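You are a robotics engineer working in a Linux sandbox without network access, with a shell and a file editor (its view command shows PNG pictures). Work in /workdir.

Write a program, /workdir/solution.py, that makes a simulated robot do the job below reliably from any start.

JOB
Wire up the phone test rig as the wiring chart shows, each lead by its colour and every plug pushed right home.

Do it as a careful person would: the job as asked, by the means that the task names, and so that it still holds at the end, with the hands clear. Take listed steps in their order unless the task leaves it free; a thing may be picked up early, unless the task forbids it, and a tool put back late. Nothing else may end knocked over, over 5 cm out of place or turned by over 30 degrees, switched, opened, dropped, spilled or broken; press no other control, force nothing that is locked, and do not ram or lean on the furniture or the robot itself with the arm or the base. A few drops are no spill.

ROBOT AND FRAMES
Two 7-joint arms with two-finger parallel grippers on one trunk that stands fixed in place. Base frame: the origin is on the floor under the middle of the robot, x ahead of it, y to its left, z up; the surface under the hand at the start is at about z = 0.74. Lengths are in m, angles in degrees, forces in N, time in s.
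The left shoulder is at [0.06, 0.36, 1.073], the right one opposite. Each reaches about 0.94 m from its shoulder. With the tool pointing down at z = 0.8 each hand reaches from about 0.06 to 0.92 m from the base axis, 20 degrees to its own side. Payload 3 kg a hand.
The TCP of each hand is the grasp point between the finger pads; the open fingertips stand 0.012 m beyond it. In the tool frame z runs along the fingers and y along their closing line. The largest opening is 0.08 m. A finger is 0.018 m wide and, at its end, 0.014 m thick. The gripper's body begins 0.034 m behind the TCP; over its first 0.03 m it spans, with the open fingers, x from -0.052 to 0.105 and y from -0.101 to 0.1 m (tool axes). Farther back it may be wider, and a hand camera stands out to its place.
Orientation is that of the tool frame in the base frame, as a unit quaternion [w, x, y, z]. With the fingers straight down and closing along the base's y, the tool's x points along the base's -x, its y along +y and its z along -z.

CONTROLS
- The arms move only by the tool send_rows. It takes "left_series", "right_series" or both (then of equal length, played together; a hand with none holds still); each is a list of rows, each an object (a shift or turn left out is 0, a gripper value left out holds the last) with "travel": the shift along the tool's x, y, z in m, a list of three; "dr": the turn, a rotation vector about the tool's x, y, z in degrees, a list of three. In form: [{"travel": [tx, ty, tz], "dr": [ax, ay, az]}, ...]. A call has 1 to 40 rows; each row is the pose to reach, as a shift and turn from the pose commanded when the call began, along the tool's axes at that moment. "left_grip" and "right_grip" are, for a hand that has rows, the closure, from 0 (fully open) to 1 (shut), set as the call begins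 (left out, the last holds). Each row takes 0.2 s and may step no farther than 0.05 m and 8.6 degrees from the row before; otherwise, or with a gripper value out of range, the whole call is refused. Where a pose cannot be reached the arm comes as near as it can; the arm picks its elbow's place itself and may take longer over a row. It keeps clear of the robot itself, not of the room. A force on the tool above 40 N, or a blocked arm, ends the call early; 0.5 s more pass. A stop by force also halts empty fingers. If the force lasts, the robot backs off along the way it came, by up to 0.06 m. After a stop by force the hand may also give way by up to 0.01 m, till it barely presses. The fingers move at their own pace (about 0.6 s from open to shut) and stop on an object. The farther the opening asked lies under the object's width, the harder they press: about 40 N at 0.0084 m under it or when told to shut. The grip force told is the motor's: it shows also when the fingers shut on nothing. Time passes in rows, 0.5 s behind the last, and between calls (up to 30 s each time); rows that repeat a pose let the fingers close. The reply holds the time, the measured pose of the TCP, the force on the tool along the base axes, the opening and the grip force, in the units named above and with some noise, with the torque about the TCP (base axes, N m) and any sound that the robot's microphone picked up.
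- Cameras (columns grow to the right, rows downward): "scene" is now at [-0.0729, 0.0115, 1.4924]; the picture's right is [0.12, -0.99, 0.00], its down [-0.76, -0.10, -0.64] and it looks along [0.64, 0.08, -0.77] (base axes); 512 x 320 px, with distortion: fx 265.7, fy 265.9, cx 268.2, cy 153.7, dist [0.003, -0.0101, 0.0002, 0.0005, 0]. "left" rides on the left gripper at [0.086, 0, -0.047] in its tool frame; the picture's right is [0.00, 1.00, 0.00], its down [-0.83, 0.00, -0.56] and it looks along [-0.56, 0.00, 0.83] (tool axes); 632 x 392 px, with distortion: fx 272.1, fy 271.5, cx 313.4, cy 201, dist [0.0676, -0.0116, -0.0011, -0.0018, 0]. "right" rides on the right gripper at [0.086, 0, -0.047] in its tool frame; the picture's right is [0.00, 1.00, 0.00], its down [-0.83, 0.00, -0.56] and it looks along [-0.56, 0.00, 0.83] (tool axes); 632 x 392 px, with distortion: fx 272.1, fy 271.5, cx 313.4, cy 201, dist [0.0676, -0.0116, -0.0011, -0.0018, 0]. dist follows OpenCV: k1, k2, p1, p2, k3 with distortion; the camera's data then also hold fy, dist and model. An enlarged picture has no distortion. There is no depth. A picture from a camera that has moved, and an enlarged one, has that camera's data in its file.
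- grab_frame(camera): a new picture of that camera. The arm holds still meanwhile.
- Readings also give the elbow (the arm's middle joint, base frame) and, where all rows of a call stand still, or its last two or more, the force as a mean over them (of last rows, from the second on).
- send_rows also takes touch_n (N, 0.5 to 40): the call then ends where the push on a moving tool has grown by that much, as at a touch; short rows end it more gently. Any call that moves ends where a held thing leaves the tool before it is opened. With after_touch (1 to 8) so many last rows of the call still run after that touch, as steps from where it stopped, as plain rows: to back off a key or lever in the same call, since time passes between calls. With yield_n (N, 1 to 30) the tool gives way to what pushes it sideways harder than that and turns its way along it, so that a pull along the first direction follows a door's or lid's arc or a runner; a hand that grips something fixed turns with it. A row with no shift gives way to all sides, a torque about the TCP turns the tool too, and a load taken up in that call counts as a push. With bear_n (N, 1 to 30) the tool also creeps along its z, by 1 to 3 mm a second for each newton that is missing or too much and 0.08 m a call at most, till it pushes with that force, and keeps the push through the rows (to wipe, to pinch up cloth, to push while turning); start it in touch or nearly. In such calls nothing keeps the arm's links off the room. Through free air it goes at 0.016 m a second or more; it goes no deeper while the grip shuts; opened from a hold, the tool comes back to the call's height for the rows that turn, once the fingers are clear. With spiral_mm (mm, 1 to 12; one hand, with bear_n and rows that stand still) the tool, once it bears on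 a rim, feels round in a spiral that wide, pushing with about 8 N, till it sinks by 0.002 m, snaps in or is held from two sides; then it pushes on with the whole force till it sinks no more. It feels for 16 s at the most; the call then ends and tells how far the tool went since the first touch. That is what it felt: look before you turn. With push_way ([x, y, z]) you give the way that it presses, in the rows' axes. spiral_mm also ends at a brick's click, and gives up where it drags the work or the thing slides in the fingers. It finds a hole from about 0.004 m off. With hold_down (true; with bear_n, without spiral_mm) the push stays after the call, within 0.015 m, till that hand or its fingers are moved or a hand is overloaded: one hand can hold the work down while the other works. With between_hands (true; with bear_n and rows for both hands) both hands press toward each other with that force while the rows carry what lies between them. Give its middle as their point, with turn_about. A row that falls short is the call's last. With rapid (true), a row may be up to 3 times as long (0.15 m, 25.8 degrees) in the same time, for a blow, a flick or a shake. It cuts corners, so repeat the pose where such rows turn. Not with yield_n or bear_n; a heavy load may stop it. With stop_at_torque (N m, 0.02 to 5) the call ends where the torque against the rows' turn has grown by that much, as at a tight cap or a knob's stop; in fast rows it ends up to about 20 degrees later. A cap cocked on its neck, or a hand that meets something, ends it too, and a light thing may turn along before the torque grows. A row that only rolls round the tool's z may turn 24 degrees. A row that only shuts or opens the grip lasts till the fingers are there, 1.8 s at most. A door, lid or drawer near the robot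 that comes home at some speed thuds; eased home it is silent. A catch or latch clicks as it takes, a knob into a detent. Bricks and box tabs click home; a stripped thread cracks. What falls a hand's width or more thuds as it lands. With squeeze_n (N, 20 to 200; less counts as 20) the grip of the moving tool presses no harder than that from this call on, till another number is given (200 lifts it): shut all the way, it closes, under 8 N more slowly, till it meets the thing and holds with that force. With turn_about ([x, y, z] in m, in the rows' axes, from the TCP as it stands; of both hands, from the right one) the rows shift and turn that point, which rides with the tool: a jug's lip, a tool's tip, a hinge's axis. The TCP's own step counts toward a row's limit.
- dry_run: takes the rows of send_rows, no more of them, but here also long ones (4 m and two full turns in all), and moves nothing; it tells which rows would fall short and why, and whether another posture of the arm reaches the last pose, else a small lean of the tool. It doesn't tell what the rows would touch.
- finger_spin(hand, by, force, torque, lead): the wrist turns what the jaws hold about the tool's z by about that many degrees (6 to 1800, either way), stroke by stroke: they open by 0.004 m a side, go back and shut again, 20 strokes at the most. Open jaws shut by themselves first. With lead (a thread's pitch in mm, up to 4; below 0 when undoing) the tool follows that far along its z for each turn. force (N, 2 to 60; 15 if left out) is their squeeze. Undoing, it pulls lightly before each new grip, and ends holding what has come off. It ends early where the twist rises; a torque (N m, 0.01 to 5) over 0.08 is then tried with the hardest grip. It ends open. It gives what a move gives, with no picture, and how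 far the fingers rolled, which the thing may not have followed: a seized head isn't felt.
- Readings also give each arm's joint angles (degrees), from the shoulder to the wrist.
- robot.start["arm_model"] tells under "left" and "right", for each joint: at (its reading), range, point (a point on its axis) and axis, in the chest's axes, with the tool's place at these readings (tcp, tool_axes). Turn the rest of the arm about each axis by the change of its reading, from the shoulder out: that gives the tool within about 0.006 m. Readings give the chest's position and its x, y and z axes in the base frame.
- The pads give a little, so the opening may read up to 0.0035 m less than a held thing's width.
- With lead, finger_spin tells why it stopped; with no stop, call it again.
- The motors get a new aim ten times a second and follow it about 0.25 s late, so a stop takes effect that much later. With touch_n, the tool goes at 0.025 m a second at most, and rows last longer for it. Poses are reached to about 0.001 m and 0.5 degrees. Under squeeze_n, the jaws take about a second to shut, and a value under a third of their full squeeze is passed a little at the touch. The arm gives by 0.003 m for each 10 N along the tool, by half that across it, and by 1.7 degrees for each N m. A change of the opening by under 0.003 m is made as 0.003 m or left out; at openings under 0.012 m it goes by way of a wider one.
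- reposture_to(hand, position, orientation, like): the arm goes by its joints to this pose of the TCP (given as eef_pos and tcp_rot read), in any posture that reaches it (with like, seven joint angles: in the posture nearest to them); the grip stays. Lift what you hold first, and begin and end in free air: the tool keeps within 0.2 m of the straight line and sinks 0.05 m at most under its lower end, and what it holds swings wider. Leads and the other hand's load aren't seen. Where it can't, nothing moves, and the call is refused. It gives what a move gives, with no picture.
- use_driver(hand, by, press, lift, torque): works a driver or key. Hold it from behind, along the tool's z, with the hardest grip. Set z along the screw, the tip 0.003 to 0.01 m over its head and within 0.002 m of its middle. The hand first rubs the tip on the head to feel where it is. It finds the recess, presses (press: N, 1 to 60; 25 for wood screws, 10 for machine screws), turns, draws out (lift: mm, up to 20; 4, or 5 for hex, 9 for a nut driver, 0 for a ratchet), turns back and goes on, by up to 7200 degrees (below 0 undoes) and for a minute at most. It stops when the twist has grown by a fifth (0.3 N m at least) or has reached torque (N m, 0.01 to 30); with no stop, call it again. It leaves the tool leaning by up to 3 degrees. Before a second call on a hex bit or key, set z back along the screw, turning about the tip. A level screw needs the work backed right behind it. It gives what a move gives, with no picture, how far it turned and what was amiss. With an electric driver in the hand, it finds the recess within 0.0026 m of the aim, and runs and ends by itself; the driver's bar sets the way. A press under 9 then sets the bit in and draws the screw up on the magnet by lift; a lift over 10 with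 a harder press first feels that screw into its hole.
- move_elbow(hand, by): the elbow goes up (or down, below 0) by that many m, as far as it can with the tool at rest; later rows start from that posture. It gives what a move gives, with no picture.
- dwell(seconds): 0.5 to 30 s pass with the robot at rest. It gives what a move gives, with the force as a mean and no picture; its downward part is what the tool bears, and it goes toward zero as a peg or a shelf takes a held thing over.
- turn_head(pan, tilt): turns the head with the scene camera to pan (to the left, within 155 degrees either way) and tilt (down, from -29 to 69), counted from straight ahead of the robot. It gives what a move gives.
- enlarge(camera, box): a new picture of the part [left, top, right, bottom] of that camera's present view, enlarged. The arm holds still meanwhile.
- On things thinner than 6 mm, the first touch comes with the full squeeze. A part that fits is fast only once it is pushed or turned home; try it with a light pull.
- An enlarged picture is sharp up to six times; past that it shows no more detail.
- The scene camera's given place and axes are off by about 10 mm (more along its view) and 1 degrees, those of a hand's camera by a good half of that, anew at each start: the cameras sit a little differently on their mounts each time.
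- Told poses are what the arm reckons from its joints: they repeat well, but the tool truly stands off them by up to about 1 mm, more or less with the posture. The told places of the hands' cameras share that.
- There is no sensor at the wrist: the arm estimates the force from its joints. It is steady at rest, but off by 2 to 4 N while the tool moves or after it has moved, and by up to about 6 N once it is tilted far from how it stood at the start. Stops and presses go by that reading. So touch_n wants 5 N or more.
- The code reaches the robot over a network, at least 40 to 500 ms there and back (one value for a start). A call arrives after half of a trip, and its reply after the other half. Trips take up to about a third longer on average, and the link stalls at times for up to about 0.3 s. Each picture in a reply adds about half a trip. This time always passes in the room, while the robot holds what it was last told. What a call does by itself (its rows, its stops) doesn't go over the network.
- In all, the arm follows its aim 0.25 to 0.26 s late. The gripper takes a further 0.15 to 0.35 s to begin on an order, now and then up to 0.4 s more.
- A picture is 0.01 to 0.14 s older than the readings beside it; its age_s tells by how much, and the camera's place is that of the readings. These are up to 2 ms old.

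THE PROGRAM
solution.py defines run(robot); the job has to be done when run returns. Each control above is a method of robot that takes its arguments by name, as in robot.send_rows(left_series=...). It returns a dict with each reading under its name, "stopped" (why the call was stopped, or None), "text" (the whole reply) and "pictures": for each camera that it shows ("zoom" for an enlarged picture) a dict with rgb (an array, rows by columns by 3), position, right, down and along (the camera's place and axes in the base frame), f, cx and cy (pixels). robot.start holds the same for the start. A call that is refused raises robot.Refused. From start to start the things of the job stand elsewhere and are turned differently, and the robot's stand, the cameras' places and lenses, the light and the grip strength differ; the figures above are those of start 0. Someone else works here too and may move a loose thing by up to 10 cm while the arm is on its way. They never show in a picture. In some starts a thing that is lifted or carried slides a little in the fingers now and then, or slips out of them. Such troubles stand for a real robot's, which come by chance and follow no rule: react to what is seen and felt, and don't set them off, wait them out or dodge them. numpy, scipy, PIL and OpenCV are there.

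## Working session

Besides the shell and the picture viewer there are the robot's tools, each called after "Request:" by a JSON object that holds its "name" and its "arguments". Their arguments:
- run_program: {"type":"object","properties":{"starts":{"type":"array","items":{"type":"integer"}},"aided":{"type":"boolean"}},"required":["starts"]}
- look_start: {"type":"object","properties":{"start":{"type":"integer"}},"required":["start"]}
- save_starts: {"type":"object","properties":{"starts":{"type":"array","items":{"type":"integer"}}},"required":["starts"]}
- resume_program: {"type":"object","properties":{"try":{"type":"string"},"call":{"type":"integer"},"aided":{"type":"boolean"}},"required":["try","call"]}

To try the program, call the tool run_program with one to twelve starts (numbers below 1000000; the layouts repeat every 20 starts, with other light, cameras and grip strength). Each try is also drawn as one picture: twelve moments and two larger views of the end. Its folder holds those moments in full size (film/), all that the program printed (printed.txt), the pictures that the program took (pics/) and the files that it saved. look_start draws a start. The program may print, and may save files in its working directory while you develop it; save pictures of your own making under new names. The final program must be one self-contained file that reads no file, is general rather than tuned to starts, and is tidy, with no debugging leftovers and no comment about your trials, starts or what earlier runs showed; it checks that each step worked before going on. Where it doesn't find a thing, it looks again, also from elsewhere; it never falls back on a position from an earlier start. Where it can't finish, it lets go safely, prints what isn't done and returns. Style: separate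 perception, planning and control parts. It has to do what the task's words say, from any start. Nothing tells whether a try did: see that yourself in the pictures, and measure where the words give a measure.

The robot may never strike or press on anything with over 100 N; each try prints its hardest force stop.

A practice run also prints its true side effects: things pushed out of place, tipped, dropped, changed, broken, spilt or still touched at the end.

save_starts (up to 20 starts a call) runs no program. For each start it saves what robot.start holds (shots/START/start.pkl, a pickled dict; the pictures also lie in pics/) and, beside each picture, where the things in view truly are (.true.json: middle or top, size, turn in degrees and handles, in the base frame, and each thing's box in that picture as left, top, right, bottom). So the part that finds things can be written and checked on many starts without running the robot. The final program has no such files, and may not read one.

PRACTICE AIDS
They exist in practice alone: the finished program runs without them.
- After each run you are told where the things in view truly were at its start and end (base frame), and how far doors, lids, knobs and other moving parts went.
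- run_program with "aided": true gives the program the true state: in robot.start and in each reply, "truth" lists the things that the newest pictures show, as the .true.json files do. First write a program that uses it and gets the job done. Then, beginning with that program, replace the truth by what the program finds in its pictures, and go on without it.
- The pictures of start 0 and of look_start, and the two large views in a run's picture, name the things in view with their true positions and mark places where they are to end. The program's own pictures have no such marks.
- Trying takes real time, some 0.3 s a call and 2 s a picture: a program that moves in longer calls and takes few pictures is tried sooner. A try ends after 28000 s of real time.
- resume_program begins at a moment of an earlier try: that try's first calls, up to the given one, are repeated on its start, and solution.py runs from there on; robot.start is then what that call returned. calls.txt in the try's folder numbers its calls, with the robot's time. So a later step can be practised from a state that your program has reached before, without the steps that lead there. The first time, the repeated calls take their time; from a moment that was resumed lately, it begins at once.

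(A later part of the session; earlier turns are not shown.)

```bash
cd /workdir && cat src/35_posture.py src/40_plan.py
```

```text
# ======================================================================
# Planning: the arm's posture
# ======================================================================

class Kinematics:
    """Foresees how an arm's joints move as its tool follows a path."""

    def __init__(self, start, side):
        model = start["arm_model"][side]
        self.chest = Pose(np.array(start["chest position"]), np.array(start["chest axes"]).T)
        self.rest, self.limits = np.array(model["at"]), np.array(model["range"]).T
        self.points, self.axes = np.array(model["point"]), unit(np.array(model["axis"]))
        self.tool = Pose(np.array(model["tcp"]), Rotation.from_matrix(np.array(model["tool_axes"]).T).as_matrix())
        self.outward = 1 if side == "left" else -1

    def forward(self, joints):
        """The tool's pose, how it moves with each joint, and the joints' places."""
        frame, points, axes = self.chest, [], []
        for point, axis, swing in zip(self.points, self.axes, turn(np.radians(joints - self.rest)[:, None] * self.axes)):
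            points.append(frame.place(point))
            axes.append(frame.rotation @ axis)
            frame = Pose(frame.place(point - swing @ point), frame.rotation @ swing)
        tool = Pose(frame.place(self.tool.position), frame.rotation @ self.tool.rotation)
        return tool, np.c_[np.cross(axes, tool.position - points), axes].T, np.array(points)

    def swivel(self, points):
        """How far the elbow is swung outward from straight up, in degrees."""
        reach, upper_arm = unit(points[4] - points[0]), points[3] - points[0]
        up = unit(EZ - reach[2] * reach)
        return np.degrees(np.arctan2(self.outward * upper_arm @ np.cross(up, reach), upper_arm @ up))

    def follow(self, joints, path):
        """The joints at the path's end, and the least room, in degrees, that they have on the way."""
        room = np.inf
        for pose in path:
            for _ in range(2):
                tool, moves, points = self.forward(joints)
                miss = np.r_[pose.position - tool.position, tool.rotation @ np.radians(tool.turn_to(pose))]
                joints = joints + np.degrees(moves.T @ np.linalg.solve(moves @ moves.T + 1e-4 * np.eye(6), miss))
            swivel, agility = self.swivel(points), np.linalg.svd(moves, compute_uv=False)[-1]
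            room = min(room, *(joints - self.limits[0]), *(self.limits[1] - joints),
                       swivel + 60, 120 - swivel, 400 * (agility - 0.05))
        return joints, room

    def plain_posture(self, pose):
        """The joint angles with which the tool gets to the pose straight from where it started."""
        return self.follow(self.rest, self.forward(self.rest)[0].path_to([pose]))[0]

    def postures(self, joints):
        """Other joint angles for the same pose of the tool, with the elbow swung further and further either way."""
        pose, found = self.forward(joints)[0], []
        for way in (1, -1):
            swung, idle = self.plain_posture(pose), way * np.eye(7)[2]
            for _ in range(8):
                found.append(swung)
                for _ in range(3):
                    free = np.linalg.svd(self.forward(swung)[1])[2][-1]
                    idle = free * np.sign(free @ idle)
                    swung, _ = self.follow(swung + 9 * idle, [pose])
        return found[1:]

    def best_posture(self, joints, goals):
        """The joint angles from which the tool best sets out for the goals, or None if they are out of reach."""
        path = self.forward(joints)[0].path_to(goals)
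        best, most = joints, self.follow(joints, path)[1] + 5
        if most < 25:
            for other in self.postures(joints):
                room = self.follow(other, path)[1]
                if room > most:
                    best, most = other, room
        DEBUG("posture", room=int(most), same=best is joints)
        return best if most > 2 else None


# ======================================================================
# Planning: the order of the plugs
# ======================================================================

def curve(*handles):
    """Points of the Bézier curve with these handles, seen from above."""
    part, points = np.linspace(0, 1, 40)[:, None], [np.asarray(handle)[None, :2] for handle in handles]
    while len(points) > 1:
        points = [a + part * (b - a) for a, b in zip(points, points[1:])]
    return points[0]


def hindrance(cable, plug):
    """From 0 to 1, how much a cable along these points is in the way of taking the plug.

    Near the sockets, where it starts, it hangs high enough to be swept aside.
    """
    def distance(ahead):
        return np.linalg.norm(cable - (plug.front + ahead * heading(plug.yaw))[:2], axis=1).min()

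    nearness = max(0.0, 1 - distance(-0.017) / 0.032, 1 - distance(0.005) / 0.015)
    return nearness * np.interp(cable[0, 0] - plug.front[0], (0.04, 0.08), (0.5, 1.0))


def order_costs(sockets, mates, loose, plugged, hand, too_early):
    """For each socket, how much cables will hinder the rest of the job if its plug is the next one.

    `too_early` tells for each socket what it costs to serve it before each other one.
    """
    count = len(sockets)
    by_leg, by_arch = np.zeros((2, count, count))
    for k, mate in enumerate(mates):
        boot, mate_boot = sockets[[k, mate]] - 0.037 * EX
        bow = (0.235 - 0.4 * abs(boot[1] - mate_boot[1])) * EX
        for n, other in loose.items():
            by_arch[k, n] = hindrance(curve(boot, boot - bow, mate_boot - bow, mate_boot), other) / 2
        if k not in loose:
            continue
        leg = curve(boot, boot - 0.07 * EX, loose[k].front - 0.175 * heading(loose[k].yaw))
        for n, other in loose.items():
            by_leg[k, n] = hindrance(leg, other)
        if mate in loose:
            # One end must neither be carried across the other, which twists the lead, nor drag it far.
            middle = middle_of(loose[mate])
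            beside = np.sign(mate - k) * (leg[abs(leg[:, 0] - middle[0]).argmin(), 1] - middle[1])
            drag = np.linalg.norm((boot - loose[mate].front)[:2]) - 0.15
            by_leg[k, mate] = max(by_leg[k, mate], np.clip(1 - beside / 0.03, 0, 2)) + 3 * max(drag, 0)

    bits = 1 << np.arange(count)
    done = (np.arange(1 << count)[:, None] & bits) > 0
    costs = np.where(done, np.inf, (done & ~done[:, mates]) @ by_leg + (done & done[:, mates]) @ by_arch + ~done @ too_early.T)
    hands = np.array([socket.hand == hand for socket in SOCKETS], int)
    change = 0.12 * (hands != np.arange(2)[:, None])
    rest, now = np.zeros((1 << count, 2)), sum(1 << k for k in plugged)
    for state in range((1 << count) - 2, now, -1):
        rest[state] = (costs[state] + rest[state | bits, hands] + change).min(1)
    return costs[now] + rest[now | bits, hands] + change[1]


# ======================================================================
# Planning: grasps and paths
# ======================================================================

CARRY_Z = TABLE_Z + 0.068
FREE_Z = TABLE_Z + 0.22
HOVER = 0.045
NEAREST_X = 0.42
CAMERA_PLACE = np.array([0.086, 0.0, -0.047])
CAMERA_AXES = np.array([[0, 1, 0], [-0.828, 0, -0.5607], [-0.5607, 0, 0.828]]).T

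# The gripper without its fingers: its body, the block on its front, and the camera.
HAND_POINTS = np.vstack([
    box_points((-0.018, -0.102, -0.034), (0.018, 0.102, -0.045), 0.009),
    box_points((-0.022, -0.102, -0.045), (0.022, 0.102, -0.105), 0.015),
    box_points((-0.052, -0.020, -0.043), (-0.027, 0.020, -0.081), 0.01),
    [(x, y, -0.043) for x in np.arange(-0.052, -0.027, 0.002) for y in (-0.02, 0.0, 0.02)],
    [(x, y, z) for x, z in ((0.096, -0.049), (0.108, -0.069), (0.075, -0.060)) for y in (-0.013, 0.0, 0.013)],
])

# Ways to hold a plug: the tool's lean, and how far behind the plug's front it is.
HOLDS = ((16, 0.018), (20, 0.020), (24, 0.021), (28, 0.024))
SECOND_HOLDS = ((18, 0.018), (28, 0.021), (35, 0.0225))

# Ways to hold a cable: the tool's lean, and its turn against the cable.
CABLE_HOLDS = ((0, 0), (12, 0), (12, 20), (12, -20), (12, 35), (12, -35), (0, 55), (0, -55), (0, 180))

# A plug meets its socket's catch about this far from home.
CATCH = 0.0047

# Cables above this height can be swept aside by fingers that pass over the plugs on the table.
SWEPT_Z = TABLE_Z + 0.016

# What counts against a grasp: each mm² of other leads under the fingers, that the plug is only moved aside,
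# that the like has been tried, and that a hanging cable can't be swept out of the way.
CLUTTER_COST, SHIFT_COST, RETRY_COST, SNAG_COST = 2, 50, 45, 200

# `reach` is how far the plug's front lies from the tool; `width` is that of what is grasped.
# Where cables hang in the way, the shut fingers come down aside by `entry` and sweep in from there.
# The lead is lifted off along `draw`; `blockers` are the colours of the leads that lie under the fingers.
Grasp = namedtuple("Grasp", "pose yaw lean reach width opening entry draw blockers cost")

# A grasp, the posture to set out from, and the way along which the lead is moved aside unless it is plugged in.
Step = namedtuple("Step", "grasp posture way")


def camera_pose(place, rotation):
    """The tool's pose that puts its camera at `place`."""
    return Pose(place - rotation @ CAMERA_PLACE, rotation)


def looking_at(point, rotation, distance):
    return camera_pose(point - distance * rotation @ CAMERA_AXES[:, 2], rotation)


def at_height(pose, height):
    return pose.shifted((height - pose.position[2]) * EZ)


def lowest_height(lean):
    """The tool's height at which its fingertips touch the table."""
    return TABLE_Z + 0.0112 * heading(lean)[0] + 0.009 * abs(heading(lean)[1])


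def hold_for(kind, lean, reach, height):
    return Hold(attitude(0, lean).T @ [reach, 0, TABLE_Z + SHAPES[kind].height / 2 - height], lean)


def seated_pose(place, hold):
    """The tool's pose with the held plug right home."""
    rotation = attitude(0, hold.lean)
    return Pose(place - rotation @ hold.front, rotation)


class Obstacles:
    """Upright boxes that the gripper has to keep off, each as its lowest and its highest corner."""

    def __init__(self, boxes):
        self.boxes = list(boxes)
        self.low, self.high = np.array(self.boxes).transpose(1, 0, 2)

    def clearance(self, pose, opening):
        fingers = [box_points(*box, 0.009) for box in finger_boxes(opening)]
        points = pose.place(np.vstack([HAND_POINTS, *fingers]))[:, None]
        outside = np.maximum(self.low - points, points - self.high)
        return (np.linalg.norm(np.maximum(outside, 0), axis=-1) + np.minimum(outside.max(-1), 0)).min()

    def route(self, start, goal, opening, lowest=0.0):
        """Poses that lead to the goal, no lower than `lowest` in between, and over what is in the way."""
        least = min(0.012, self.clearance(start, opening), self.clearance(goal, opening)) - 0.001
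        for rise in np.arange(0, 0.16, 0.02):
            height = max(lowest, min(start.position[2], goal.position[2])) + rise
            ends = [at_height(pose, max(height, pose.position[2])) for pose in (start, goal)]
            if all(self.clearance(pose, opening) > least for pose in ends[0].path_to(ends[1:], 0.01, 4.0)):
                break
        return [*(end for end, pose in zip(ends, (start, goal)) if end.position[2] > pose.position[2] + 0.001), goal]

    def lets_push(self, place, hold, kind, short=0.0):
        """Whether the hand stays clear of the rig with the held plug home, or that much short of it."""
        place = np.array([self.low[0, 0] - short, place[1], TABLE_Z + SOCKET_HEIGHT])
        return self.clearance(seated_pose(place, hold), SHAPES[kind].width) > 0.0024

    def second_hold(self, place, kind):
        """How to grip a plug that already sticks in its socket."""
        holds = [Hold(attitude(0, lean).T @ [reach, 0, -0.0085], lean) for lean, reach in SECOND_HOLDS]
        return next((hold for hold in holds if self.lets_push(place, hold, kind)), holds[-1])


def device_boxes(sockets):
    face, middle = sockets[:, 0].mean(), sockets[:, 1].mean() - np.mean([socket.offset for socket in SOCKETS])
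    return [((face, middle + right, 0), (face + 0.25, middle + left, TABLE_Z + height)) for right, left, height in DEVICES]


def plugged_box(place, kind, margin=0.0):
    shape = SHAPES[kind]
    half = np.array([0, shape.width / 2 + margin, shape.height / 2 + margin])
    return place - half - (shape.length + BOOT_LENGTH + margin) * EX, place + half


def standing_box(low, high, top):
    return (low[0], low[1], 0), (high[0], high[1], top)


def printer_boxes(low, high):
    """Round a label printer whose dark side shows between these corners, and round the label that overhangs its front."""
    inner, outer = low[1] - 0.003, max(high[1], low[1] + 0.13)
    return [standing_box((low[0] - 0.003, inner), (low[0] + 0.12, outer), TABLE_Z + 0.085),
            standing_box((low[0] - 0.042, inner + 0.018), (low[0], outer), TABLE_Z + 0.085)]


def lifting(grasp):
    """The poses by which a lead is lifted off the table, and drawn out from under other cables."""
    return [grasp.pose.shifted(0.006 * EZ), grasp.pose.shifted(0.014 * EZ + grasp.draw)]


class Planner:
    """Plans what one hand does next, from its map of the table."""

    # Where the fingers may come down beside a grasp, the nearest first.
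    ENTRIES = np.vstack([np.zeros(3), *(far * heading(np.arange(0, 360, 15.0)) for far in np.arange(0.004, 0.05, 0.004))])

    def __init__(self, table, devices, obstacles, posture_for, plugged, tried):
        self.table, self.devices, self.obstacles, self.posture_for = table, devices, obstacles, posture_for
        self.tried, self.anchored = tried, {plug.colour for plug in plugged}
        self.hanging, self.lying = np.zeros((0, 3)), dict(table.shares)
        # Where the cables of plugged leads run, and where those that are plugged in at both ends.
        self.cables, self.loops = np.zeros((2, *table.seen.shape), np.float32)
        for plug in plugged:
            cable = table.hanging_cable(plug)
            self.hanging = np.vstack([self.hanging, cable[cable[:, 2] > SWEPT_Z]])
            self.lying[plug.colour] = self.lying[plug.colour] * ~table.behind(cable[cable[:, 2] > SWEPT_Z], 0.009)
            band = table.behind(table.trace_cable(plug, 0.6 * CABLE_LENGTH), 0.007)
            self.cables[band] = 1
            if sum(other.colour == plug.colour for other in plugged) == 2:
                self.loops[band] = 1

    def _patch(self, layer, middle, yaw, half_length, half_width):
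        """Which square millimetres of an oblong on the table show a colour."""
        rows, columns = round(half_length * 1000), round(half_width * 1000)
        points = grid(middle, 0.001 * heading(yaw), 0.001 * heading(yaw + 90), rows, columns)
        return self.table.read(layer, points) > 0.6

    def _clutter(self, middle, yaw, opening, own):
        """For each colour, how much of cables and other plugs, in mm², lies where the fingers come down and close.

        Close to what is grasped, black is taken for its shadow unless a plugged lead's cable runs there.
        """
        oblong, areas = (middle, yaw, 0.009, opening / 2 + 0.013), {}
        cables = self._patch(self.cables, *oblong)
        aside = abs(np.arange(cables.shape[1]) - cables.shape[1] // 2) * 0.001 - (opening - 0.009) / 2
        for colour, layer in self.lying.items():
            counts = aside > 0.004 if colour == own else (aside > 0.007) | cables | (colour != "black")
            areas[colour] = (self._patch(layer, *oblong) & counts).sum()
        return areas

    def _snags(self, middles, yaw, lean, opening):
        """Whether fingers that come down at these places meet a hanging cable, or get it between them."""
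        offsets = (self.hanging - np.asarray(middles)[..., None, :] * [1, 1, 0] - TABLE_Z * EZ) @ turn(np.radians(yaw) * EZ)
        ahead, aside, height = np.moveaxis(offsets, -1, 0)
        rearmost = -0.014 - height * np.tan(np.radians(lean))
        return ((abs(aside) < opening / 2 + 0.0185) & (ahead < 0.014) & (ahead > rearmost)).any(-1)

    def _entry(self, point, pose, yaw, lean):
        """The nearest place beside a grasp where the shut fingers can come down between the hanging cables, or None."""
        for entry in self.ENTRIES[~self._snags(point + self.ENTRIES, yaw, lean, 0.0)][:30]:
            if all(self.obstacles.clearance(pose.shifted(part * entry + 0.011 * EZ), 0.0) > 0.005 for part in (1.0, 0.5)):
                return entry
        return None

    def _is_pinned(self, plug):
        """Whether the cable of a plugged lead crosses the plug's front or tip."""
        shape = SHAPES[plug.kind]
        middle = plug.front + (shape.tip / 2 - 0.003) * heading(plug.yaw)
        aside = (shape.width / 2 + 0.005) * heading(plug.yaw + 90)
        strips = [(middle + way * aside, plug.yaw, shape.tip / 2 + 0.008, 0.002) for way in (1, -1)]
        return any(all(self._patch(self.table.shares[colour], *strip).sum() > 5 for strip in strips)
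                   for colour in self.anchored)

    def _grasp(self, plug, point, along, twist, lean, reach, width, height, cost):
        """The grasp with the fingertips at a point of the lead that runs `along` there, or None where it isn't free.

        The hand may come turned against the lead, which then turns along as the fingers close.
        """
        yaw, skew = wrap(along + twist), wrap(2 * twist) / 2
        opening = (width + 0.016 * abs(heading(skew)[1])) / heading(skew)[0] + 0.009
        ahead = 0.01 * heading(lean)[1]
        pose = Pose(np.r_[(point - ahead * heading(yaw))[:2], height], attitude(yaw, lean))
        if self.obstacles.clearance(pose, opening) < 0.005:
            return None
        entry, snags = None, self._snags(point, yaw, lean, opening)
        if snags:
            entry = self._entry(point, pose, yaw, lean)
            cost += SNAG_COST if entry is None else 5 + 400 * np.linalg.norm(entry)
        draw = -(0.026 if snags or not plug.score or self._is_pinned(plug) else 0.008) * heading(along + skew)
        clutter = self._clutter(point, yaw, opening, plug.colour)
        blockers = {colour for colour, area in clutter.items() if area > 20}
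        cost += CLUTTER_COST * max(clutter.values()) + 0.8 * abs(skew) + 0.15 * max(abs(yaw) - 45, 0)
        cost += 500 * max(NEAREST_X - pose.position[0], 0)
        return Grasp(pose, yaw, lean, reach + ahead * np.sign(heading(twist)[0]), width, opening, entry, draw, blockers, cost)

    def _body_grasps(self, plug, holds, twists):
        grasps = []
        for lean, reach in holds:
            back = reach - 0.01 * heading(lean)[1]
            cost = 0.3 * abs(lean) + 4000 * max(0.01 - back, 0)
            grasps += [self._grasp(plug, plug.front - back * heading(plug.yaw), plug.yaw, twist, lean, back,
                                   SHAPES[plug.kind].width, lowest_height(lean) + 0.0012, cost) for twist in twists]
        return [grasp for grasp in grasps if grasp and plug.score]

    def _cable_grasps(self, plug):
        cable, grasps = self.table.trace_cable(plug), []
        for n in range(2, len(cable) - 2, 2):
            along, reach = yaw_of(cable[n - 2] - cable[n + 2]), SHAPES[plug.kind].length + BOOT_LENGTH + TRACE_STEP * n
            grasps += [self._grasp(plug, cable[n], along, twist, lean, reach, CABLE_WIDTH,
                                   lowest_height(lean) + 0.0005, 22 + 4 * n + 0.3 * lean) for lean, twist in CABLE_HOLDS]
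        return [grasp for grasp in grasps if grasp]

    def _direct_grasps(self, plug, place):
        """Grasps with which the plug can be pushed home at `place`."""
        holds = [(lean, reach) for lean, reach in HOLDS
                 if self.devices.lets_push(place, hold_for(plug.kind, lean, reach, lowest_height(lean) + 0.0012), plug.kind)]
        return self._body_grasps(plug, holds or HOLDS[-1:], (0, 10, -10, 20, -20))

    def blockers(self, plug, place):
        """The colours of the leads that are in the way of the best grasp for plugging the plug in."""
        grasps = self._direct_grasps(plug, place)
        return min(grasps, key=lambda grasp: grasp.cost).blockers if grasps else set()

    def _step(self, grasp, goals, way=None):
        posture = self.posture_for([grasp.pose.shifted(2 * HOVER * EZ), grasp.pose, *lifting(grasp), *goals])
        return None if posture is None else Step(grasp, posture, way)

    def _plug_step(self, grasp, plug, place):
        seat = seated_pose(place, hold_for(plug.kind, grasp.lean, grasp.reach, grasp.pose.position[2]))
        return self._step(grasp, [at_height(grasp.pose, CARRY_Z), seat.shifted(-0.03 * EX), seat, seat.shifted(0.07 * EZ)])

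    def _free_room(self, plug):
        """For each cell of the map, how far the nearest thing is, but for this end of a lead."""
        body = plug.front - np.arange(-0.012, 0.04, 0.004)[:, None] * heading(plug.yaw)
        busy = self.table.busy & ~self.table.behind(np.vstack([body, self.table.trace_cable(plug)]), 0.02)
        return ndimage.distance_transform_edt(~busy & self.table.seen) * self.table.STEP

    def _crosses_loop(self, start, ends):
        """Whether the straight ways to these ends cross a lead that is plugged in at both ends, and so can't give way."""
        return self.table.read(self.loops, start + np.linspace(0, 1, 41)[:, None, None] * (ends - start)).max(0) > 0.5

    def _shift_step(self, grasp, plug, place, free, mate, mate_side):
        """How to lay the plug down in a free spot near its socket with this grasp, or None.

        Held far down its cable, the plug can only be pulled, and then points to where it came from.
        A hand that holds it from the front and leans far can't turn it round, and only moves it.
        """
        facing = 0 if grasp.draw @ heading(grasp.yaw) < 0 else 180
        by_cable, trails = grasp.width == CABLE_WIDTH, grasp.reach > 0.065
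        spots = grid(np.r_[place[0] - 0.125, plug.front[1:]], 0.01 * EX, 0.01 * EY, 8, 18).reshape(-1, 3)
        moves, yaws = np.linalg.norm(spots - plug.front, axis=1), trails * yaw_of((plug.front - spots).T)
        if facing and grasp.lean > 20:
            yaws = np.full(len(spots), wrap(grasp.yaw + facing))
        ends = spots - grasp.reach * heading(yaws)
        room = np.min([self.table.read(free, spots - 0.018 * heading(yaws)), self.table.read(free, ends) + 0.005,
                       2 * self.table.read(free, spots + 0.005 * heading(yaws))], 0)
        cost = 0.5 * (moves + np.linalg.norm(spots - place, axis=1)) - 10 * np.minimum(room, 0.03)
        cost += 0.2 * self._snags(ends, 0, grasp.lean, grasp.width) + 10 * np.maximum(NEAREST_X - ends[:, 0], 0)
        cost += 0.01 * np.maximum(abs(yaws) - 40, 0) + trails * (moves < 0.04)
        cost += 0.25 * self._crosses_loop(grasp.pose.position, ends)
        if mate is not None:
            cost += 0.1 * (mate_side * (mate.front[1] - spots[:, 1]) < 0.02)
            anchored = plug.colour in self.anchored
            cost += 10 * np.maximum(np.linalg.norm(spots - mate.front, axis=1) - (0.25 if anchored else 0.2), 0)
            if anchored:
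                cost += 100 * np.maximum(np.linalg.norm(ends - mate.front, axis=1) + grasp.reach - CABLE_LENGTH - 0.04, 0)
        height = TABLE_Z + 0.04 if by_cable else CARRY_Z - 0.012
        for n in np.argsort(cost)[:300]:
            end = Pose(np.r_[ends[n, :2], grasp.pose.position[2] + 0.002], attitude(yaws[n] + facing, grasp.lean))
            turning = at_height(end, height).shifted(0.02 * by_cable * heading(yaws[n]))
            again = Pose(np.r_[(spots[n] - 0.02 * heading(yaws[n]))[:2], TABLE_Z + 0.015], attitude(yaws[n], 20))
            if all(self.obstacles.clearance(pose, 0.03) > 0.01 for pose in (again, end, turning)):
                way = [*self.obstacles.route(lifting(grasp)[-1], turning, grasp.width, height), end]
                return self._step(grasp, way, way)
        return None

    def next_step(self, plug, place, mate, mate_side):
        """The cheapest way to plug the plug in at `place`, or to move it to where it lies handier, or None.

        `mate` is the lead's other plug, if it is known; its socket lies to the left for a `mate_side` of 1.
        """
        shifts = self._cable_grasps(plug) + self._body_grasps(plug, ((0, 0.017), (12, 0.021)), (0, 15, -15, 30, -30))
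        shifts += self._body_grasps(plug, ((0, 0.015),), (45, -45, 60, -60, 180))
        if abs(plug.yaw) > 90:
            shifts += self._body_grasps(plug, ((0, 0.014), (12, 0.014), (24, 0.016)), (180, 165, -165, 150, -150, 135, -135))
        if middle_of(plug)[0] > place[0] - 0.04:
            twists = [way + twist for way in (0, 180) for twist in range(-60, 61, 15)]
            shifts += self._body_grasps(plug, ((28, 0.026), (28, 0.012), (28, 0.004)), twists)
        options = [(grasp, False) for grasp in self._direct_grasps(plug, place)] + [(grasp, True) for grasp in shifts]

        def cost(option):
            grasp, shifted = option
            alike = sum(np.linalg.norm(step.grasp.pose.position - grasp.pose.position) < 0.011
                        for step in self.tried if (step.way is not None) == shifted)
            return grasp.cost + SHIFT_COST * shifted + RETRY_COST * alike

        free = self._free_room(plug)
        for grasp, shifted in sorted(options, key=cost)[:60]:
            step = (self._shift_step(grasp, plug, place, free, mate, mate_side) if shifted
                    else self._plug_step(grasp, plug, place))
            if step:
                return step
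        return None
```

```bash
cd /workdir && sed -n 1,330p src/50_control.py
```

```text
# ======================================================================
# Control: one arm
# ======================================================================

class Mishap(Exception):
    """A step didn't work; the job goes on from a new look."""


class Arm:
    """Moves one hand to poses in the room, and takes its camera's pictures."""

    def __init__(self, robot, side):
        self.robot, self.side, self.reading = robot, side, robot.start
        self.kinematics = Kinematics(robot.start, side)
        self.aim = self.pose
        self.mount = self.sockets = None
        self.sounds = []

    @property
    def pose(self):
        w, x, y, z = self.reading[self.side + "_tcp_rot"]
        return Pose(np.array(self.reading[self.side + "_eef_pos"]), Rotation.from_quat([x, y, z, w]).as_matrix())

    @property
    def joints(self):
        return np.array(self.reading[self.side + "_joint angles"])

    @property
    def force(self):
        return np.array(self.reading[self.side + "_contact_force"])

    @property
    def opening(self):
        return self.reading[self.side + "_finger_gap"]

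    def play(self, poses, opening=None, **options):
        """Sends the poses as rows; returns why the arm was stopped, if it was."""
        for first in range(0, len(poses), 40):
            part = poses[first:first + 40]
            call = {self.side + "_series": [{"travel": self.aim.local(pose.position).tolist(),
                                             "dr": self.aim.turn_to(pose).tolist()} for pose in part]}
            if opening is not None:
                call[self.side + "_grip"] = float(np.clip(1 - opening / 0.08, 0, 1))
            try:
                self.reading = self.robot.send_rows(**call, **options)
            except self.robot.Refused as refusal:
                return str(refusal)
            self.aim = part[-1]
            self.sounds += [sound for sound in ("pop", "snap") if sound in str(self.reading.get("heard"))]
            if self.reading["stopped"]:
                self.aim = self.pose
                return self.reading["stopped"]
        return None

    def follow(self, path, opening=None, near=0.0, **options):
        """Goes along the path, and checks that the hand got to its end, or that `near` to it where it was stopped."""
        stopped = self.play(path, opening, **options)
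        off = np.linalg.norm(self.pose.position - path[-1].position)
        if off > (near if stopped else 0.012) or np.linalg.norm(self.pose.turn_to(path[-1])) > 4:
            DEBUG("short", at=self.pose.position, goal=path[-1].position, turn=self.pose.turn_to(path[-1]), joints=self.joints, f=self.force)
            raise Mishap(f"the {self.side} hand {'was stopped' if stopped else 'fell short'}")

    def move(self, *goals, opening=None, step=0.045, rest=1):
        self.follow(self.aim.path_to(goals, step) + rest * [goals[-1]], opening)

    def carry(self, *goals, near=0.0):
        """Moves slowly, and stops where a cable holds the hand back."""
        self.follow(self.aim.path_to(goals, 0.02, 6.0) + [goals[-1]], near=near, touch_n=12)

    def lower(self, goal, opening=None):
        """Comes down on the goal, the last of the way slowly. A cable under the fingers may hold them up a little."""
        high, low = (at_height(goal, min(goal.position[2] + above, self.aim.position[2])) for above in (0.016, 0.002))
        path = self.aim.path_to([high], 0.02) + high.path_to([low], 0.004) + low.path_to([goal], 0.0008)
        self.follow(path + [goal], opening, 0.008, touch_n=12)
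        if self.pose.position[2] > goal.position[2] + 0.0015:
            self.move(self.pose)

    def climb(self):
        """Rises out of the cables' reach. Where one has caught on a finger, goes its way till it slips off."""
        for _ in range(8):
            if self.aim.position[2] > FREE_Z - 0.02:
                return
            idle, low = self.force, at_height(self.aim, max(self.aim.position[2], TABLE_Z + 0.13))
            if not self.play(self.aim.path_to([low, at_height(Pose(low.position, attitude()), FREE_Z)], 0.02, 6.0), touch_n=12):
                return
            pull = unit((self.force - idle) * [1, 1, 0])
            DEBUG("hooked", at=self.pose.position, f=self.force - idle)
            slack = at_height(self.aim, max(self.aim.position[2] - 0.05, TABLE_Z + 0.125))
            self.play(self.aim.path_to([slack, slack.shifted(0.05 * pull)], 0.02), 0.05, touch_n=12)
        raise Mishap(f"a cable holds the {self.side} hand")

    def settle(self):
        """With nothing pressing on the hand, takes its measured pose for the commanded one where the two have parted."""
        if np.linalg.norm(self.pose.position - self.aim.position) > 0.001 or np.linalg.norm(self.pose.turn_to(self.aim)) > 0.5:
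            self.aim = self.pose

    def set_fingers(self, opening):
        self.play(3 * [self.aim], opening)

    def take_posture(self, joints):
        """High above the table, swings the arm to these joint angles."""
        if abs(joints - self.joints).max() < 3:
            return
        goal = self.kinematics.forward(joints)[0]
        x, y, z, w = Rotation.from_matrix(goal.rotation).as_quat()
        try:
            self.reading = self.robot.reposture_to(hand=self.side, position=goal.position.tolist(),
                                                   orientation=[w, x, y, z], like=joints.tolist())
        except self.robot.Refused as refusal:
            print(f"The {self.side} arm keeps its posture: {refusal}")
        self.aim = self.pose

    def posture_for(self, goals):
        return self.kinematics.best_posture(self.joints, goals)

    def reaches(self, goal):
        joints, _ = self.kinematics.follow(self.joints, self.pose.path_to([goal]))
        return self.kinematics.follow(joints, [goal])[1] > 10

    def look(self, point=None, zoom=1.0):
        """A view from the hand's camera, enlarged round the point if there is one."""
        if point is None:
            return View(self.robot.grab_frame(camera=self.side)["pictures"][self.side], self.mount)
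        right, down, along = (self.pose.rotation @ CAMERA_AXES).T
        told = {**self.robot.start["pictures"][self.side],
                "position": self.pose.place(CAMERA_PLACE), "right": right, "down": down, "along": along}
        box = View(told, self.mount).box_round(point, zoom)
        return View(self.robot.enlarge(camera=self.side, box=box)["pictures"]["zoom"], self.mount)

    def fingers(self, margin):
        return [self.pose.place(box_points(*box)) for box in finger_boxes(self.opening, margin)]


# ======================================================================
# Control: one plug
# ======================================================================

# Where to feel for the socket's mouth, to the left of and above the aim.
PROBES = 0.001 * np.array([[0, 0, 0], [0, 0, 1.4], [0, 0, -1.4], [0, 1.2, 0], [0, -1.2, 0], [0, 0, 2.8]])


class Handling:
    """Takes one end of a lead with one hand, and plugs it in or moves it aside."""

    def __init__(self, arm, k, colour, devices, obstacles, neighbours):
        self.arm, self.socket, self.place, self.colour = arm, SOCKETS[k], arm.sockets[k], colour
        self.kind, self.shape = self.socket.kind, SHAPES[self.socket.kind]
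        self.devices, self.obstacles = devices, obstacles
        self.room = min([abs(other.offset - self.socket.offset) - SHAPES[other.kind].width / 2 for other in neighbours] + [1.0])
        self.idle_force, self.earlier_sounds = arm.force, len(arm.sounds)
        # Only a long tip holds its plug in the socket before it has passed the catch.
        self.sticks = self.shape.tip > CATCH + 0.003

    def loose_fit(self, play):
        """The opening that leaves the plug in its socket this much play, as far as its neighbours allow."""
        return float(np.clip(2 * (self.room - 0.015), self.shape.width + 0.0025, self.shape.width + play))

    def route(self, goal, lowest=0.0, opening=0.0):
        return self.obstacles.route(self.arm.aim, goal, max(self.arm.opening, opening), lowest)

    def hover_over(self, pose, opening):
        self.arm.move(*self.route(pose.shifted(HOVER * EZ), pose.position[2] + 2 * HOVER, opening), opening=opening)
        self.arm.settle()

    def aim_anew(self, plug, grasp):
        """The plug as the hand's camera shows it now, and the grasp moved along where it shows clearly."""
        seen = refit_plug(self.arm.look(middle_of(plug), 3), plug)
        shift, ahead = middle_of(seen) - middle_of(plug), heading(plug.yaw)
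        DEBUG("hover", d=shift * 1000, yaw=seen.yaw - plug.yaw, q=seen.score)
        if seen.score < 0.5:
            return plug._replace(score=seen.score), grasp
        shift -= 0.7 * (shift @ ahead) * ahead
        return plug._replace(front=plug.front + shift, score=seen.score), grasp._replace(pose=grasp.pose.shifted(shift))

    def sweep_in(self, grasp):
        """Slides the shut fingers in just above the plug and opens them there, which pushes hanging cables aside."""
        above = grasp.pose.shifted((self.shape.height + 0.0025) * EZ)
        self.arm.move(at_height(above, self.arm.aim.position[2]).shifted(grasp.entry), rest=0)
        self.arm.lower(above.shifted(grasp.entry))
        self.arm.carry(at_height(above, self.arm.aim.position[2]))
        self.arm.set_fingers(grasp.opening)

    def take(self, plug, grasp):
        """Grasps the lead, if it still lies there. Returns the grasp as it was made."""
        arm, by_body, sweeps = self.arm, grasp.width > CABLE_WIDTH, grasp.entry is not None
        self.hover_over(grasp.pose, 0.0 if sweeps else grasp.opening)
        if by_body:
            plug, grasp = self.aim_anew(plug, grasp)
            if plug.score < 0.35:
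                raise Mishap(f"the {self.colour} plug is no longer where it was")
        if sweeps:
            self.sweep_in(grasp)
            if by_body:
                plug, grasp = self.aim_anew(plug, grasp)
        arm.lower(grasp.pose, grasp.opening)
        arm.set_fingers(0.0)
        miss = arm.pose.position - grasp.pose.position
        DEBUG("gripped", gap=arm.opening, force=arm.force, err=miss * 1000)
        least, most = (grasp.width - 0.0028, grasp.width + 0.0005) if by_body else (0.0005, 0.012)
        if not least < arm.opening < most:
            arm.set_fingers(grasp.opening)
            raise Mishap(f"the fingers didn't close on the {self.colour} lead alone")
        return grasp._replace(pose=grasp.pose.shifted(miss), reach=grasp.reach - miss @ heading(grasp.yaw))

    def holds_plug(self):
        return self.arm.opening > self.shape.width - 0.0035

    def check_held(self):
        if not self.holds_plug():
            raise Mishap(f"the {self.colour} plug slipped out of the fingers")

    def lay_down(self, grasp):
        """Puts the lead back where it was taken, but not close to the rig."""
        spot = grasp.pose.shifted(min(self.place[0] - 0.06 - grasp.pose.position[0], 0) * EX)
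        way = self.route(spot.shifted(0.025 * EZ), self.arm.aim.position[2])
        self.arm.carry(*way, spot.shifted(0.003 * EZ), near=0.012)
        self.arm.set_fingers(grasp.opening)

    def shift(self, plug, step):
        """Moves the lead aside along the step's way."""
        grasp = self.take(plug, step.grasp)
        try:
            self.arm.carry(*lifting(grasp), *step.way, near=0.012)
        except Mishap:
            self.lay_down(grasp)
            raise
        self.arm.set_fingers(grasp.opening)

    def sight(self, hold, lowest):
        """Holds the plug a little under the socket's line, where one picture shows both. Returns both as seen."""
        arm, below = self.arm, 0.008 if hold.lean > 22 else 0.005
        arm.carry(*self.route(seated_pose(self.place, hold).shifted([-self.shape.tip - 0.018, 0, -below]), lowest))
        arm.settle()
        self.check_held()
        view = arm.look(held_frame(arm.pose, hold).place([-0.012, 0, 0.001]), 3.5)
        hold = measure_hold(view, arm.pose, self.colour, self.kind, hold)
        if hold is None or not self.devices.lets_push(self.place, hold, self.kind, CATCH + 0.004):
            raise Mishap(f"the {self.colour} plug sits badly in the fingers")
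        view.hide(*arm.fingers(0.0008), held_frame(arm.pose, hold).place(body_points(self.shape) * [1, 1.1, 1.1]))
        place = find_socket(view, self.place, self.kind, 0.003, whole=False)
        return self.place if place is None else place, hold

    def snapped(self):
        return self.arm.sounds[self.earlier_sounds:][-1:] == ["snap"]

    def probe(self, seat):
        """Feeds the tip forward till it is held up. Returns how far from home that was."""
        arm, tip = self.arm, self.shape.tip
        arm.move(seat.shifted(-(tip + 0.003) * EX), step=0.005)
        self.check_held()
        arm.aim, self.idle_force = arm.pose, arm.force
        for short in np.r_[np.arange(tip - 0.004, 0.003, -0.003), 0.0015]:
            stopped = arm.play(arm.aim.path_to([seat.shifted(-short * EX)], 0.0015))
            out, push = seat.position[0] - arm.pose.position[0], self.idle_force[0] - arm.force[0]
            DEBUG("probe", at=(arm.pose.position - seat.position) * 1000, push=push, heard=arm.reading.get("heard"))
            if self.snapped() or stopped or (push > 7 and out > (tip + CATCH) / 2):
                break
        return 0.0 if self.snapped() else out

    def mouths(self, seat, probes):
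        """Feels for the socket's mouth round the aim. Yields the seated pose whenever the tip may be in it."""
        arm, tip, outs = self.arm, self.shape.tip, []
        arm.move(seat.shifted(-(tip + 0.008) * EX), step=0.006, rest=0)
        for offset in probes:
            outs.append(self.probe(seat.shifted(offset)))
            if outs[-1] < (tip + CATCH) / 2 or not self.sticks:
                yield seat.shifted(offset)
            arm.move(seat.shifted(offset - (tip + 0.003) * EX), step=0.004, rest=0)
        if self.sticks and min(outs) < np.median(outs) - 0.0012:
            seat = seat.shifted(probes[np.argmin(outs)])
            self.probe(seat)
            yield seat

    def press(self, seat, most, enough=lambda: False):
        """Pushes ever harder, up to that force or a little past the seat, and keeps the hand on the socket's line."""
        arm = self.arm
        for _ in range(10):
            miss, force = arm.pose.position - seat.position, arm.force - self.idle_force
            if enough() or -force[0] > most or miss[0] > 0.0025:
                return
            ahead = np.clip((most + 3 + force[0]) / 3000, 0.001, 0.0027)
            aside = np.clip(0.00015 * force[1:] - 0.6 * miss[1:] + [0, 0.1 * ahead], -0.0012, 0.0012)
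            if arm.play(arm.aim.path_to([arm.aim.shifted([ahead, *aside])], 0.0015)):
                return
            DEBUG("push", at=(arm.pose.position - seat.position) * 1000, push=self.idle_force[0] - arm.force[0], f=arm.force - self.idle_force, heard=arm.reading.get("heard"))

    def push(self, seat, most):
        """Pushes till the plug snaps in, which it does just before its stop, and then the rest of the way."""
        self.press(seat, most, self.snapped)
        if self.snapped():
            past, friction = self.arm.pose.position[0] - seat.position[0], self.idle_force[0] - self.arm.force[0]
            self.press(seat.shifted(past * EX), np.clip(friction + 6, 18, 27))

    def insert(self, hold):
        """Gets the held plug into its socket, home or at least to the catch. Returns the socket's place as seen."""
        for lowest, probes in ((CARRY_Z, PROBES[:1]), (0.0, PROBES)):
            place, hold = self.sight(hold, lowest)
            for seat in self.mouths(seated_pose(place, hold), probes):
                if self.devices.lets_push(place, hold, self.kind) or not self.sticks:
                    self.push(seat, 23 if self.sticks else 26)
                if self.snapped() or self.sticks:
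                    return place
        raise Mishap(f"the {self.colour} plug didn't find the {self.socket.name} socket")

    def loosen(self):
        """Stops pushing and opens the fingers a little."""
        self.arm.play([self.arm.pose.shifted(0.001 * EX)])
        self.arm.set_fingers(self.loose_fit(0.007))

    def press_home(self, place, out):
        """With a new grip, which lets the plug right itself in its socket, pushes it home."""
        arm, seat = self.arm, seated_pose(place, self.devices.second_hold(place, self.kind))
        arm.move(seat.shifted(-out * EX), step=0.006, rest=2)
        self.idle_force = arm.force
        arm.set_fingers(0.0)
        DEBUG("regrip", gap=arm.opening)
        self.check_held()
        self.push(seat, 30)
        self.loosen()
        return self.snapped()

    def plug_in(self, plug, step):
        """Takes the plug and pushes it into its socket. Returns whether it snapped in; the fingers are open then."""
        grasp = self.take(plug, step.grasp)
        hold = hold_for(self.kind, grasp.lean, grasp.reach, grasp.pose.position[2])
        try:
            self.arm.carry(*lifting(grasp))
            place = self.insert(hold)
```

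```bash
cd /workdir && sed -n 331,650p src/50_control.py
```

```text
        except Mishap:
            if self.holds_plug():
                self.lay_down(grasp)
            raise
        self.loosen()
        return self.snapped() or self.press_home(place, CATCH) or self.press_home(place, CATCH / 2)

    def press_again(self, out):
        """Pushes home a plug that stands out of its socket by that much."""
        pose = seated_pose(self.place - out * EX, self.devices.second_hold(self.place, self.kind))
        self.hover_over(pose, self.loose_fit(0.012))
        self.arm.carry(pose, near=0.002)
        return self.press_home(self.place, out)

    def rise(self):
        self.arm.move(self.arm.aim.shifted([-0.002, 0, 0.012]), self.arm.aim.shifted([-0.004, 0, 0.03]), step=0.012, rest=0)


# ======================================================================
# Control: the job
# ======================================================================

# Where to look down on the table from, one after the other while a plug isn't found: to the left, and back.
VIEWPOINTS = ((0.0, 0.0), (0.11, 0.05), (-0.11, 0.05), (0.0, 0.09))
MOST_STEPS = 48


class Wiring:
    """Knows the rig and what is plugged in, and leads the hands through the job."""

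    def __init__(self, robot):
        self.robot = robot
        self.arms = {side: Arm(robot, side) for side in ("left", "right")}
        self.meter = self.colours = self.mates = None
        self.plugged, self.doubtful, self.tried = set(), set(), []
        self.too_early = np.zeros((len(SOCKETS), len(SOCKETS)))
        self.loose, self.protruding, self.bulky = {}, {}, {side: [] for side in self.arms}
        self.tries, self.pushes = np.zeros((2, len(SOCKETS)), int)
        self.misses = dict.fromkeys(self.arms, 0)

    # ---- moving about

    def devices(self, arm):
        return Obstacles(device_boxes(arm.sockets))

    def obstacles(self, arm, but=None):
        plugs = [plugged_box(arm.sockets[k], SOCKETS[k].kind) for k in self.in_sockets() - {but}]
        return Obstacles(device_boxes(arm.sockets) + self.bulky["left"] + self.bulky["right"]
                         + [standing_box(low, high, high[2]) for low, high in plugs])

    def in_sockets(self):
        return self.plugged | set(self.protruding)

    def fly(self, arm, goal, rest=1):
        """Goes to a pose high above the table, in another posture where the arm has wound itself up."""
        arm.climb()
        try:
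            arm.move(goal, rest=rest)
        except Mishap:
            if arm.pose.position[2] < FREE_Z - 0.05:
                raise
            arm.take_posture(arm.kinematics.plain_posture(goal))
            arm.move(goal, rest=rest)
        arm.settle()

    def park(self, arm):
        self.fly(arm, Pose(np.array([0.40, 0.5 if arm.side == "left" else -0.5, 1.05]), attitude()), rest=0)

    def look_down(self, arm, point=None):
        """Puts the hand's camera above the point, or above its half of the table."""
        if point is None:
            aside, back = VIEWPOINTS[self.misses[arm.side] % len(VIEWPOINTS)]
            point = self.meter + [-0.13 - back, (0.196 if arm.side == "left" else -0.149) + aside, 0]
        place = np.array([min(point[0], self.meter[0] - 0.08), point[1], TABLE_Z + 0.33])
        poses = [camera_pose(place, attitude(0, lean)) for lean in (-25, -15, -5)]
        self.fly(arm, next(filter(arm.reaches, poses), poses[-1]), rest=2)

    # ---- getting to know the rig

    def study_scene(self):
        """Finds the rig and reads the chart, with the head turned anew where that fails."""
        for look in ((), (0, 42), (15, 35), (-15, 35), (0, 30)):
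            if look:
                self.robot.turn_head(pan=look[0], tilt=look[1])
            view = View(self.robot.grab_frame(camera="scene")["pictures"]["scene"])
            self.meter = find_meter(view)
            if self.meter is not None:
                box = view.box_round(chart_place(self.meter), 2.8)
                self.colours = read_chart(View(self.robot.enlarge(camera="scene", box=box)["pictures"]["zoom"]), self.meter)
                if self.colours:
                    self.mates = [next(n for n, other in enumerate(self.colours) if other == colour and n != k)
                                  for k, colour in enumerate(self.colours)]
                    return
        raise Mishap("the rig or its chart wasn't found")

    def calibrate(self, arm):
        """Looks at the sockets from five sides, which tells where they are and how the hand's camera sits."""
        pictures = []
        for offset in (0.155, 0.10, 0.2):
            middle = self.meter + (offset if arm.side == "left" else -offset) * EY
            poses = [looking_at(middle + above * EZ, attitude(yaw, lean), distance) for yaw, lean, distance, above in
                     ((0, 0, 0.2, 0.01), (30, 15, 0.2, 0.01), (0, 32, 0.2, 0.03), (-30, 15, 0.2, 0.01), (0, 15, 0.25, 0.01))]
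            self.look_down(arm)
            posture = arm.posture_for(poses)
            if posture is not None:
                arm.take_posture(posture)
            for pose in poses:
                if not arm.play(arm.aim.path_to([pose]) + 3 * [pose], opening=0.08):
                    pictures.append(arm.look(middle, 1.5).picture)
                arm.settle()
            found = calibrate(pictures, self.meter)
            if found:
                arm.mount, arm.sockets = found
                self.meter = arm.sockets.mean(0) - np.mean([socket.offset for socket in SOCKETS]) * EY
                return
        raise Mishap(f"the {arm.side} hand didn't find the sockets")

    # ---- looking at the leads

    def sockets_of(self, arm):
        return [k for k, socket in enumerate(SOCKETS) if socket.hand == arm.side]

    def plug_of(self, arm, k):
        """The plug for this socket, in it or loose, or None where it isn't known."""
        if k in self.in_sockets():
            return Plug(self.colours[k], SOCKETS[k].kind, arm.sockets[k], 0.0, 1.0)
        return self.loose.get(k)

    def traced(self, arm, table, k):
        """The plug for this socket as found by following the cable from the lead's other plug, or None."""
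        mate = self.plug_of(arm, self.mates[k])
        return mate and table.far_end(mate, SOCKETS[k].kind)

    def table_view(self, arm):
        plugs = [box_points(*plugged_box(arm.sockets[k], SOCKETS[k].kind, 0.002)) for k in self.in_sockets()]
        return arm.look().hide(*arm.fingers(0.002), *plugs)

    def planner(self, arm, table):
        plugged = [self.plug_of(arm, k) for k in self.in_sockets()]
        return Planner(table, self.devices(arm), self.obstacles(arm), arm.posture_for, plugged, self.tried)

    def check_seats(self, arm, sockets):
        """Looks which of these sockets have their plugs home, and which need another push. A fine gap gets two at most."""
        outs = {k: measure_seat(arm.look(arm.sockets[k] - 0.015 * EX, 5), self.colours[k], SOCKETS[k].kind, arm.sockets[k])
                for k in sockets}
        proud = {k for k in out_of_line(outs) if self.pushes[k] < 2}
        for k, out in outs.items():
            self.plugged.discard(k)
            self.protruding.pop(k, None)
            if out is not None and out < 0.0015 and k not in proud:
                self.plugged.add(k)
                self.doubtful.discard(k)
            elif out is not None:
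                self.protruding[k] = out

    def find_ends(self, arm, table, sockets, closeups):
        """The loose plugs for these sockets of one lead, each made sure of in an enlarged picture."""
        colour, kinds, finds = self.colours[sockets[0]], [SOCKETS[k].kind for k in sockets], []
        guesses = distinct([plug for kind in dict.fromkeys(kinds) for plug in table.find_plugs(colour, kind)])
        for guess in guesses[:len(sockets) + 2]:
            closeups.append(arm.look(middle_of(guess), 4))
            fits = {kind: fit_as(closeups[-1], guess, kind) for kind in set(kinds)}
            best = max(fits.values(), key=lambda plug: plug.score)
            DEBUG("plug", colour=colour, q={kind: round(fit.score, 2) for kind, fit in fits.items()}, at=best.front[:2], yaw=best.yaw, coarse=guess.score)
            if best.score > 0.55 and not any(overlaps(best, find[0]) for find in finds):
                finds.append([fits[kind] for kind in kinds])
            if len(finds) == len(sockets):
                break
        return {sockets[n]: plug for n, plug in match_ends(finds, arm.sockets[sockets])}

    def note_order(self, arm, table):
        """Notes which plugs had better be taken before each of this hand's.

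        These are the plugs in its lead's loop, those that its cable would sweep along, and those of a lead in the way.
        """
        planner = self.planner(arm, table)
        self.too_early[self.sockets_of(arm)] = 0
        for k in set(self.sockets_of(arm)) & set(self.loose):
            plug, mate, place = self.loose[k], self.loose.get(self.mates[k]), arm.sockets[k]
            blockers = planner.blockers(plug, place)
            for n, other in self.loose.items():
                enclosed = other.colour != plug.colour and mate is not None and table.encloses([plug, mate], other)
                on_the_way = (other.front[1] - plug.front[1]) * (place[1] - other.front[1]) > 0
                swept = abs(place[1] - other.front[1]) * (on_the_way and table.runs_under(plug, other.colour))
                self.too_early[k, n] = max(1.0 * enclosed, 4 * swept, 0.25 * (n != k and other.colour in blockers))

    def survey(self, arm):
        """Looks for the plugs of this hand's open sockets, and how they lie to each other."""
        self.look_down(arm)
        if any("pop" in other.sounds for other in self.arms.values()):
            self.doubtful |= self.plugged
        for other in self.arms.values():
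            other.sounds.clear()
        self.check_seats(arm, [k for k in self.sockets_of(arm) if k in self.doubtful])
        view, closeups = self.table_view(arm), []
        table = TableMap(view, self.meter)
        if self.misses[arm.side] % len(VIEWPOINTS) == 0:
            self.bulky[arm.side] = [box for corners in table.bulky for box in printer_boxes(*corners)]
        wanted = [k for k in self.sockets_of(arm) if k not in self.in_sockets()]
        self.loose = {k: plug for k, plug in self.loose.items() if k not in self.sockets_of(arm)}
        for colour in dict.fromkeys(self.colours[k] for k in wanted):
            self.loose.update(self.find_ends(arm, table, [k for k in wanted if self.colours[k] == colour], closeups))
        for k in wanted:
            plug = self.loose.get(k) or self.traced(arm, table, k)
            if plug:
                self.loose[k] = plug
        self.note_order(arm, TableMap(view, self.meter, closeups))
        DEBUG("survey", side=arm.side, loose=sorted(self.loose), early=[(int(a), int(b), float(self.too_early[a, b])) for a, b in np.argwhere(self.too_early)], bulky=[np.round([low[0] - self.meter[0], low[1], high[1]], 3) for low, high in self.bulky[arm.side]])

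    def look_closely(self, arm, k):
        """From straight above: the socket's plug, with a score of 0 where only its cable shows clearly, and a planner."""
        plug = self.loose.pop(k)
        self.look_down(arm, middle_of(plug))
        closeup = arm.look(middle_of(plug) - 0.025 * heading(plug.yaw), 2.6)
        table, seen = TableMap(self.table_view(arm), self.meter, [closeup]), refit_plug(closeup, plug)
        DEBUG("close", d=(seen.front - plug.front) * 1000, yaw=seen.yaw - plug.yaw, q=seen.score, was=plug.score)
        if seen.score < (0.5 if plug.score else 0.65):
            seen = self.traced(arm, table, k) or plug._replace(score=0.0)
            if np.linalg.norm(seen.front - plug.front) > 0.04 or len(table.trace_cable(seen)) < 10:
                raise Mishap(f"the {plug.colour} plug is no longer where it was")
        return seen, self.planner(arm, table)

    # ---- the whole job

    def ranking(self, arm):
        """The open sockets, the one that is best served next first."""
        costs = order_costs(arm.sockets, self.mates, self.loose, self.plugged, arm.side, self.too_early)
        costs += 0.3 * np.maximum(self.tries - 2, 0)
        costs += [-1.0 if k in self.protruding else 2.0 * (k not in self.loose) for k in range(len(SOCKETS))]
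        DEBUG("costs", c=costs)
        return [int(k) for k in np.argsort(costs) if k not in self.plugged]

    def serve(self, arm, k):
        """One step towards getting this socket its plug."""
        self.tries[k] += 1
        neighbours = [SOCKETS[n] for n in self.in_sockets() - {k}]
        handling = Handling(arm, k, self.colours[k], self.devices(arm), self.obstacles(arm, k), neighbours)
        if k in self.protruding:
            DEBUG("STEP", k=k, shift=None, again=1)
            self.pushes[k] += 1
            self.doubtful.add(k)
            home = handling.press_again(self.protruding.pop(k))
        elif k in self.loose:
            plug, planner = self.look_closely(arm, k)
            mate = self.mates[k]
            step = planner.next_step(plug, arm.sockets[k], self.plug_of(arm, mate), np.sign(k - mate))
            DEBUG("STEP", k=k, shift=step and step.way and step.way[-1].position, grasp=step and tuple(np.round([*step.grasp[1:6], step.grasp.cost], 3)), entry=step and step.grasp.entry, draw=step and np.linalg.norm(step.grasp.draw), bl=step and step.grasp.blockers, at=plug.front)
            if step is None:
                raise Mishap(f"the {self.colours[k]} lead can't be reached")
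            arm.take_posture(step.posture)
            self.tried.append(step)
            if step.way:
                handling.shift(plug, step)
                return
            self.doubtful.add(k)
            home = handling.plug_in(plug, step)
        else:
            self.misses[arm.side] += 1
            raise Mishap(f"the plug for the {SOCKETS[k].name} socket wasn't found")
        if home:
            self.plugged.add(k)
            self.doubtful.discard(k)
            self.misses[arm.side] = 0
        handling.rise()

    def let_go(self, arm):
        """After a mishap, stops pressing and lets go of what the fingers may hold."""
        arm.aim = arm.pose
        arm.set_fingers(max(arm.opening + 0.004, 0.016))

    def change_to(self, arm, side):
        if side != arm.side:
            self.park(arm)
        return self.arms[side]

    def run(self):
        for arm in self.arms.values():
            self.park(arm)
        self.study_scene()
        for side in ("right", "left"):
            arm = self.change_to(arm, side)
            self.calibrate(arm)
            self.survey(arm)
        for count in range(MOST_STEPS):
            try:
                if len(self.plugged) == len(SOCKETS):
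                    for side in sorted(self.arms, key=lambda side: side != arm.side):
                        arm = self.change_to(arm, side)
                        self.look_down(arm)
                        self.check_seats(arm, self.sockets_of(arm))
                    if len(self.plugged) == len(SOCKETS):
                        break
                if count:
                    self.survey(arm)
                wanted = self.ranking(arm)
                if wanted and SOCKETS[wanted[0]].hand != arm.side:
                    arm = self.change_to(arm, SOCKETS[wanted[0]].hand)
                    self.survey(arm)
                    wanted = [k for k in self.ranking(arm) if k in self.sockets_of(arm)]
                if wanted:
                    self.serve(arm, wanted[0])
            except Mishap as mishap:
                print(f"Going on from a new look: {mishap}.")
                DEBUG("MISHAP", what=str(mishap))
                self.let_go(arm)
        self.park(arm)


def run(robot):
    wiring = Wiring(robot)
    try:
        wiring.run()
    except Mishap as mishap:
        print(f"Stopped: {mishap}.")
    missing = [socket.name for k, socket in enumerate(SOCKETS) if k not in wiring.plugged]
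    print(f"Not plugged in: {', '.join(missing)}." if missing else "All twelve plugs are home.")
```

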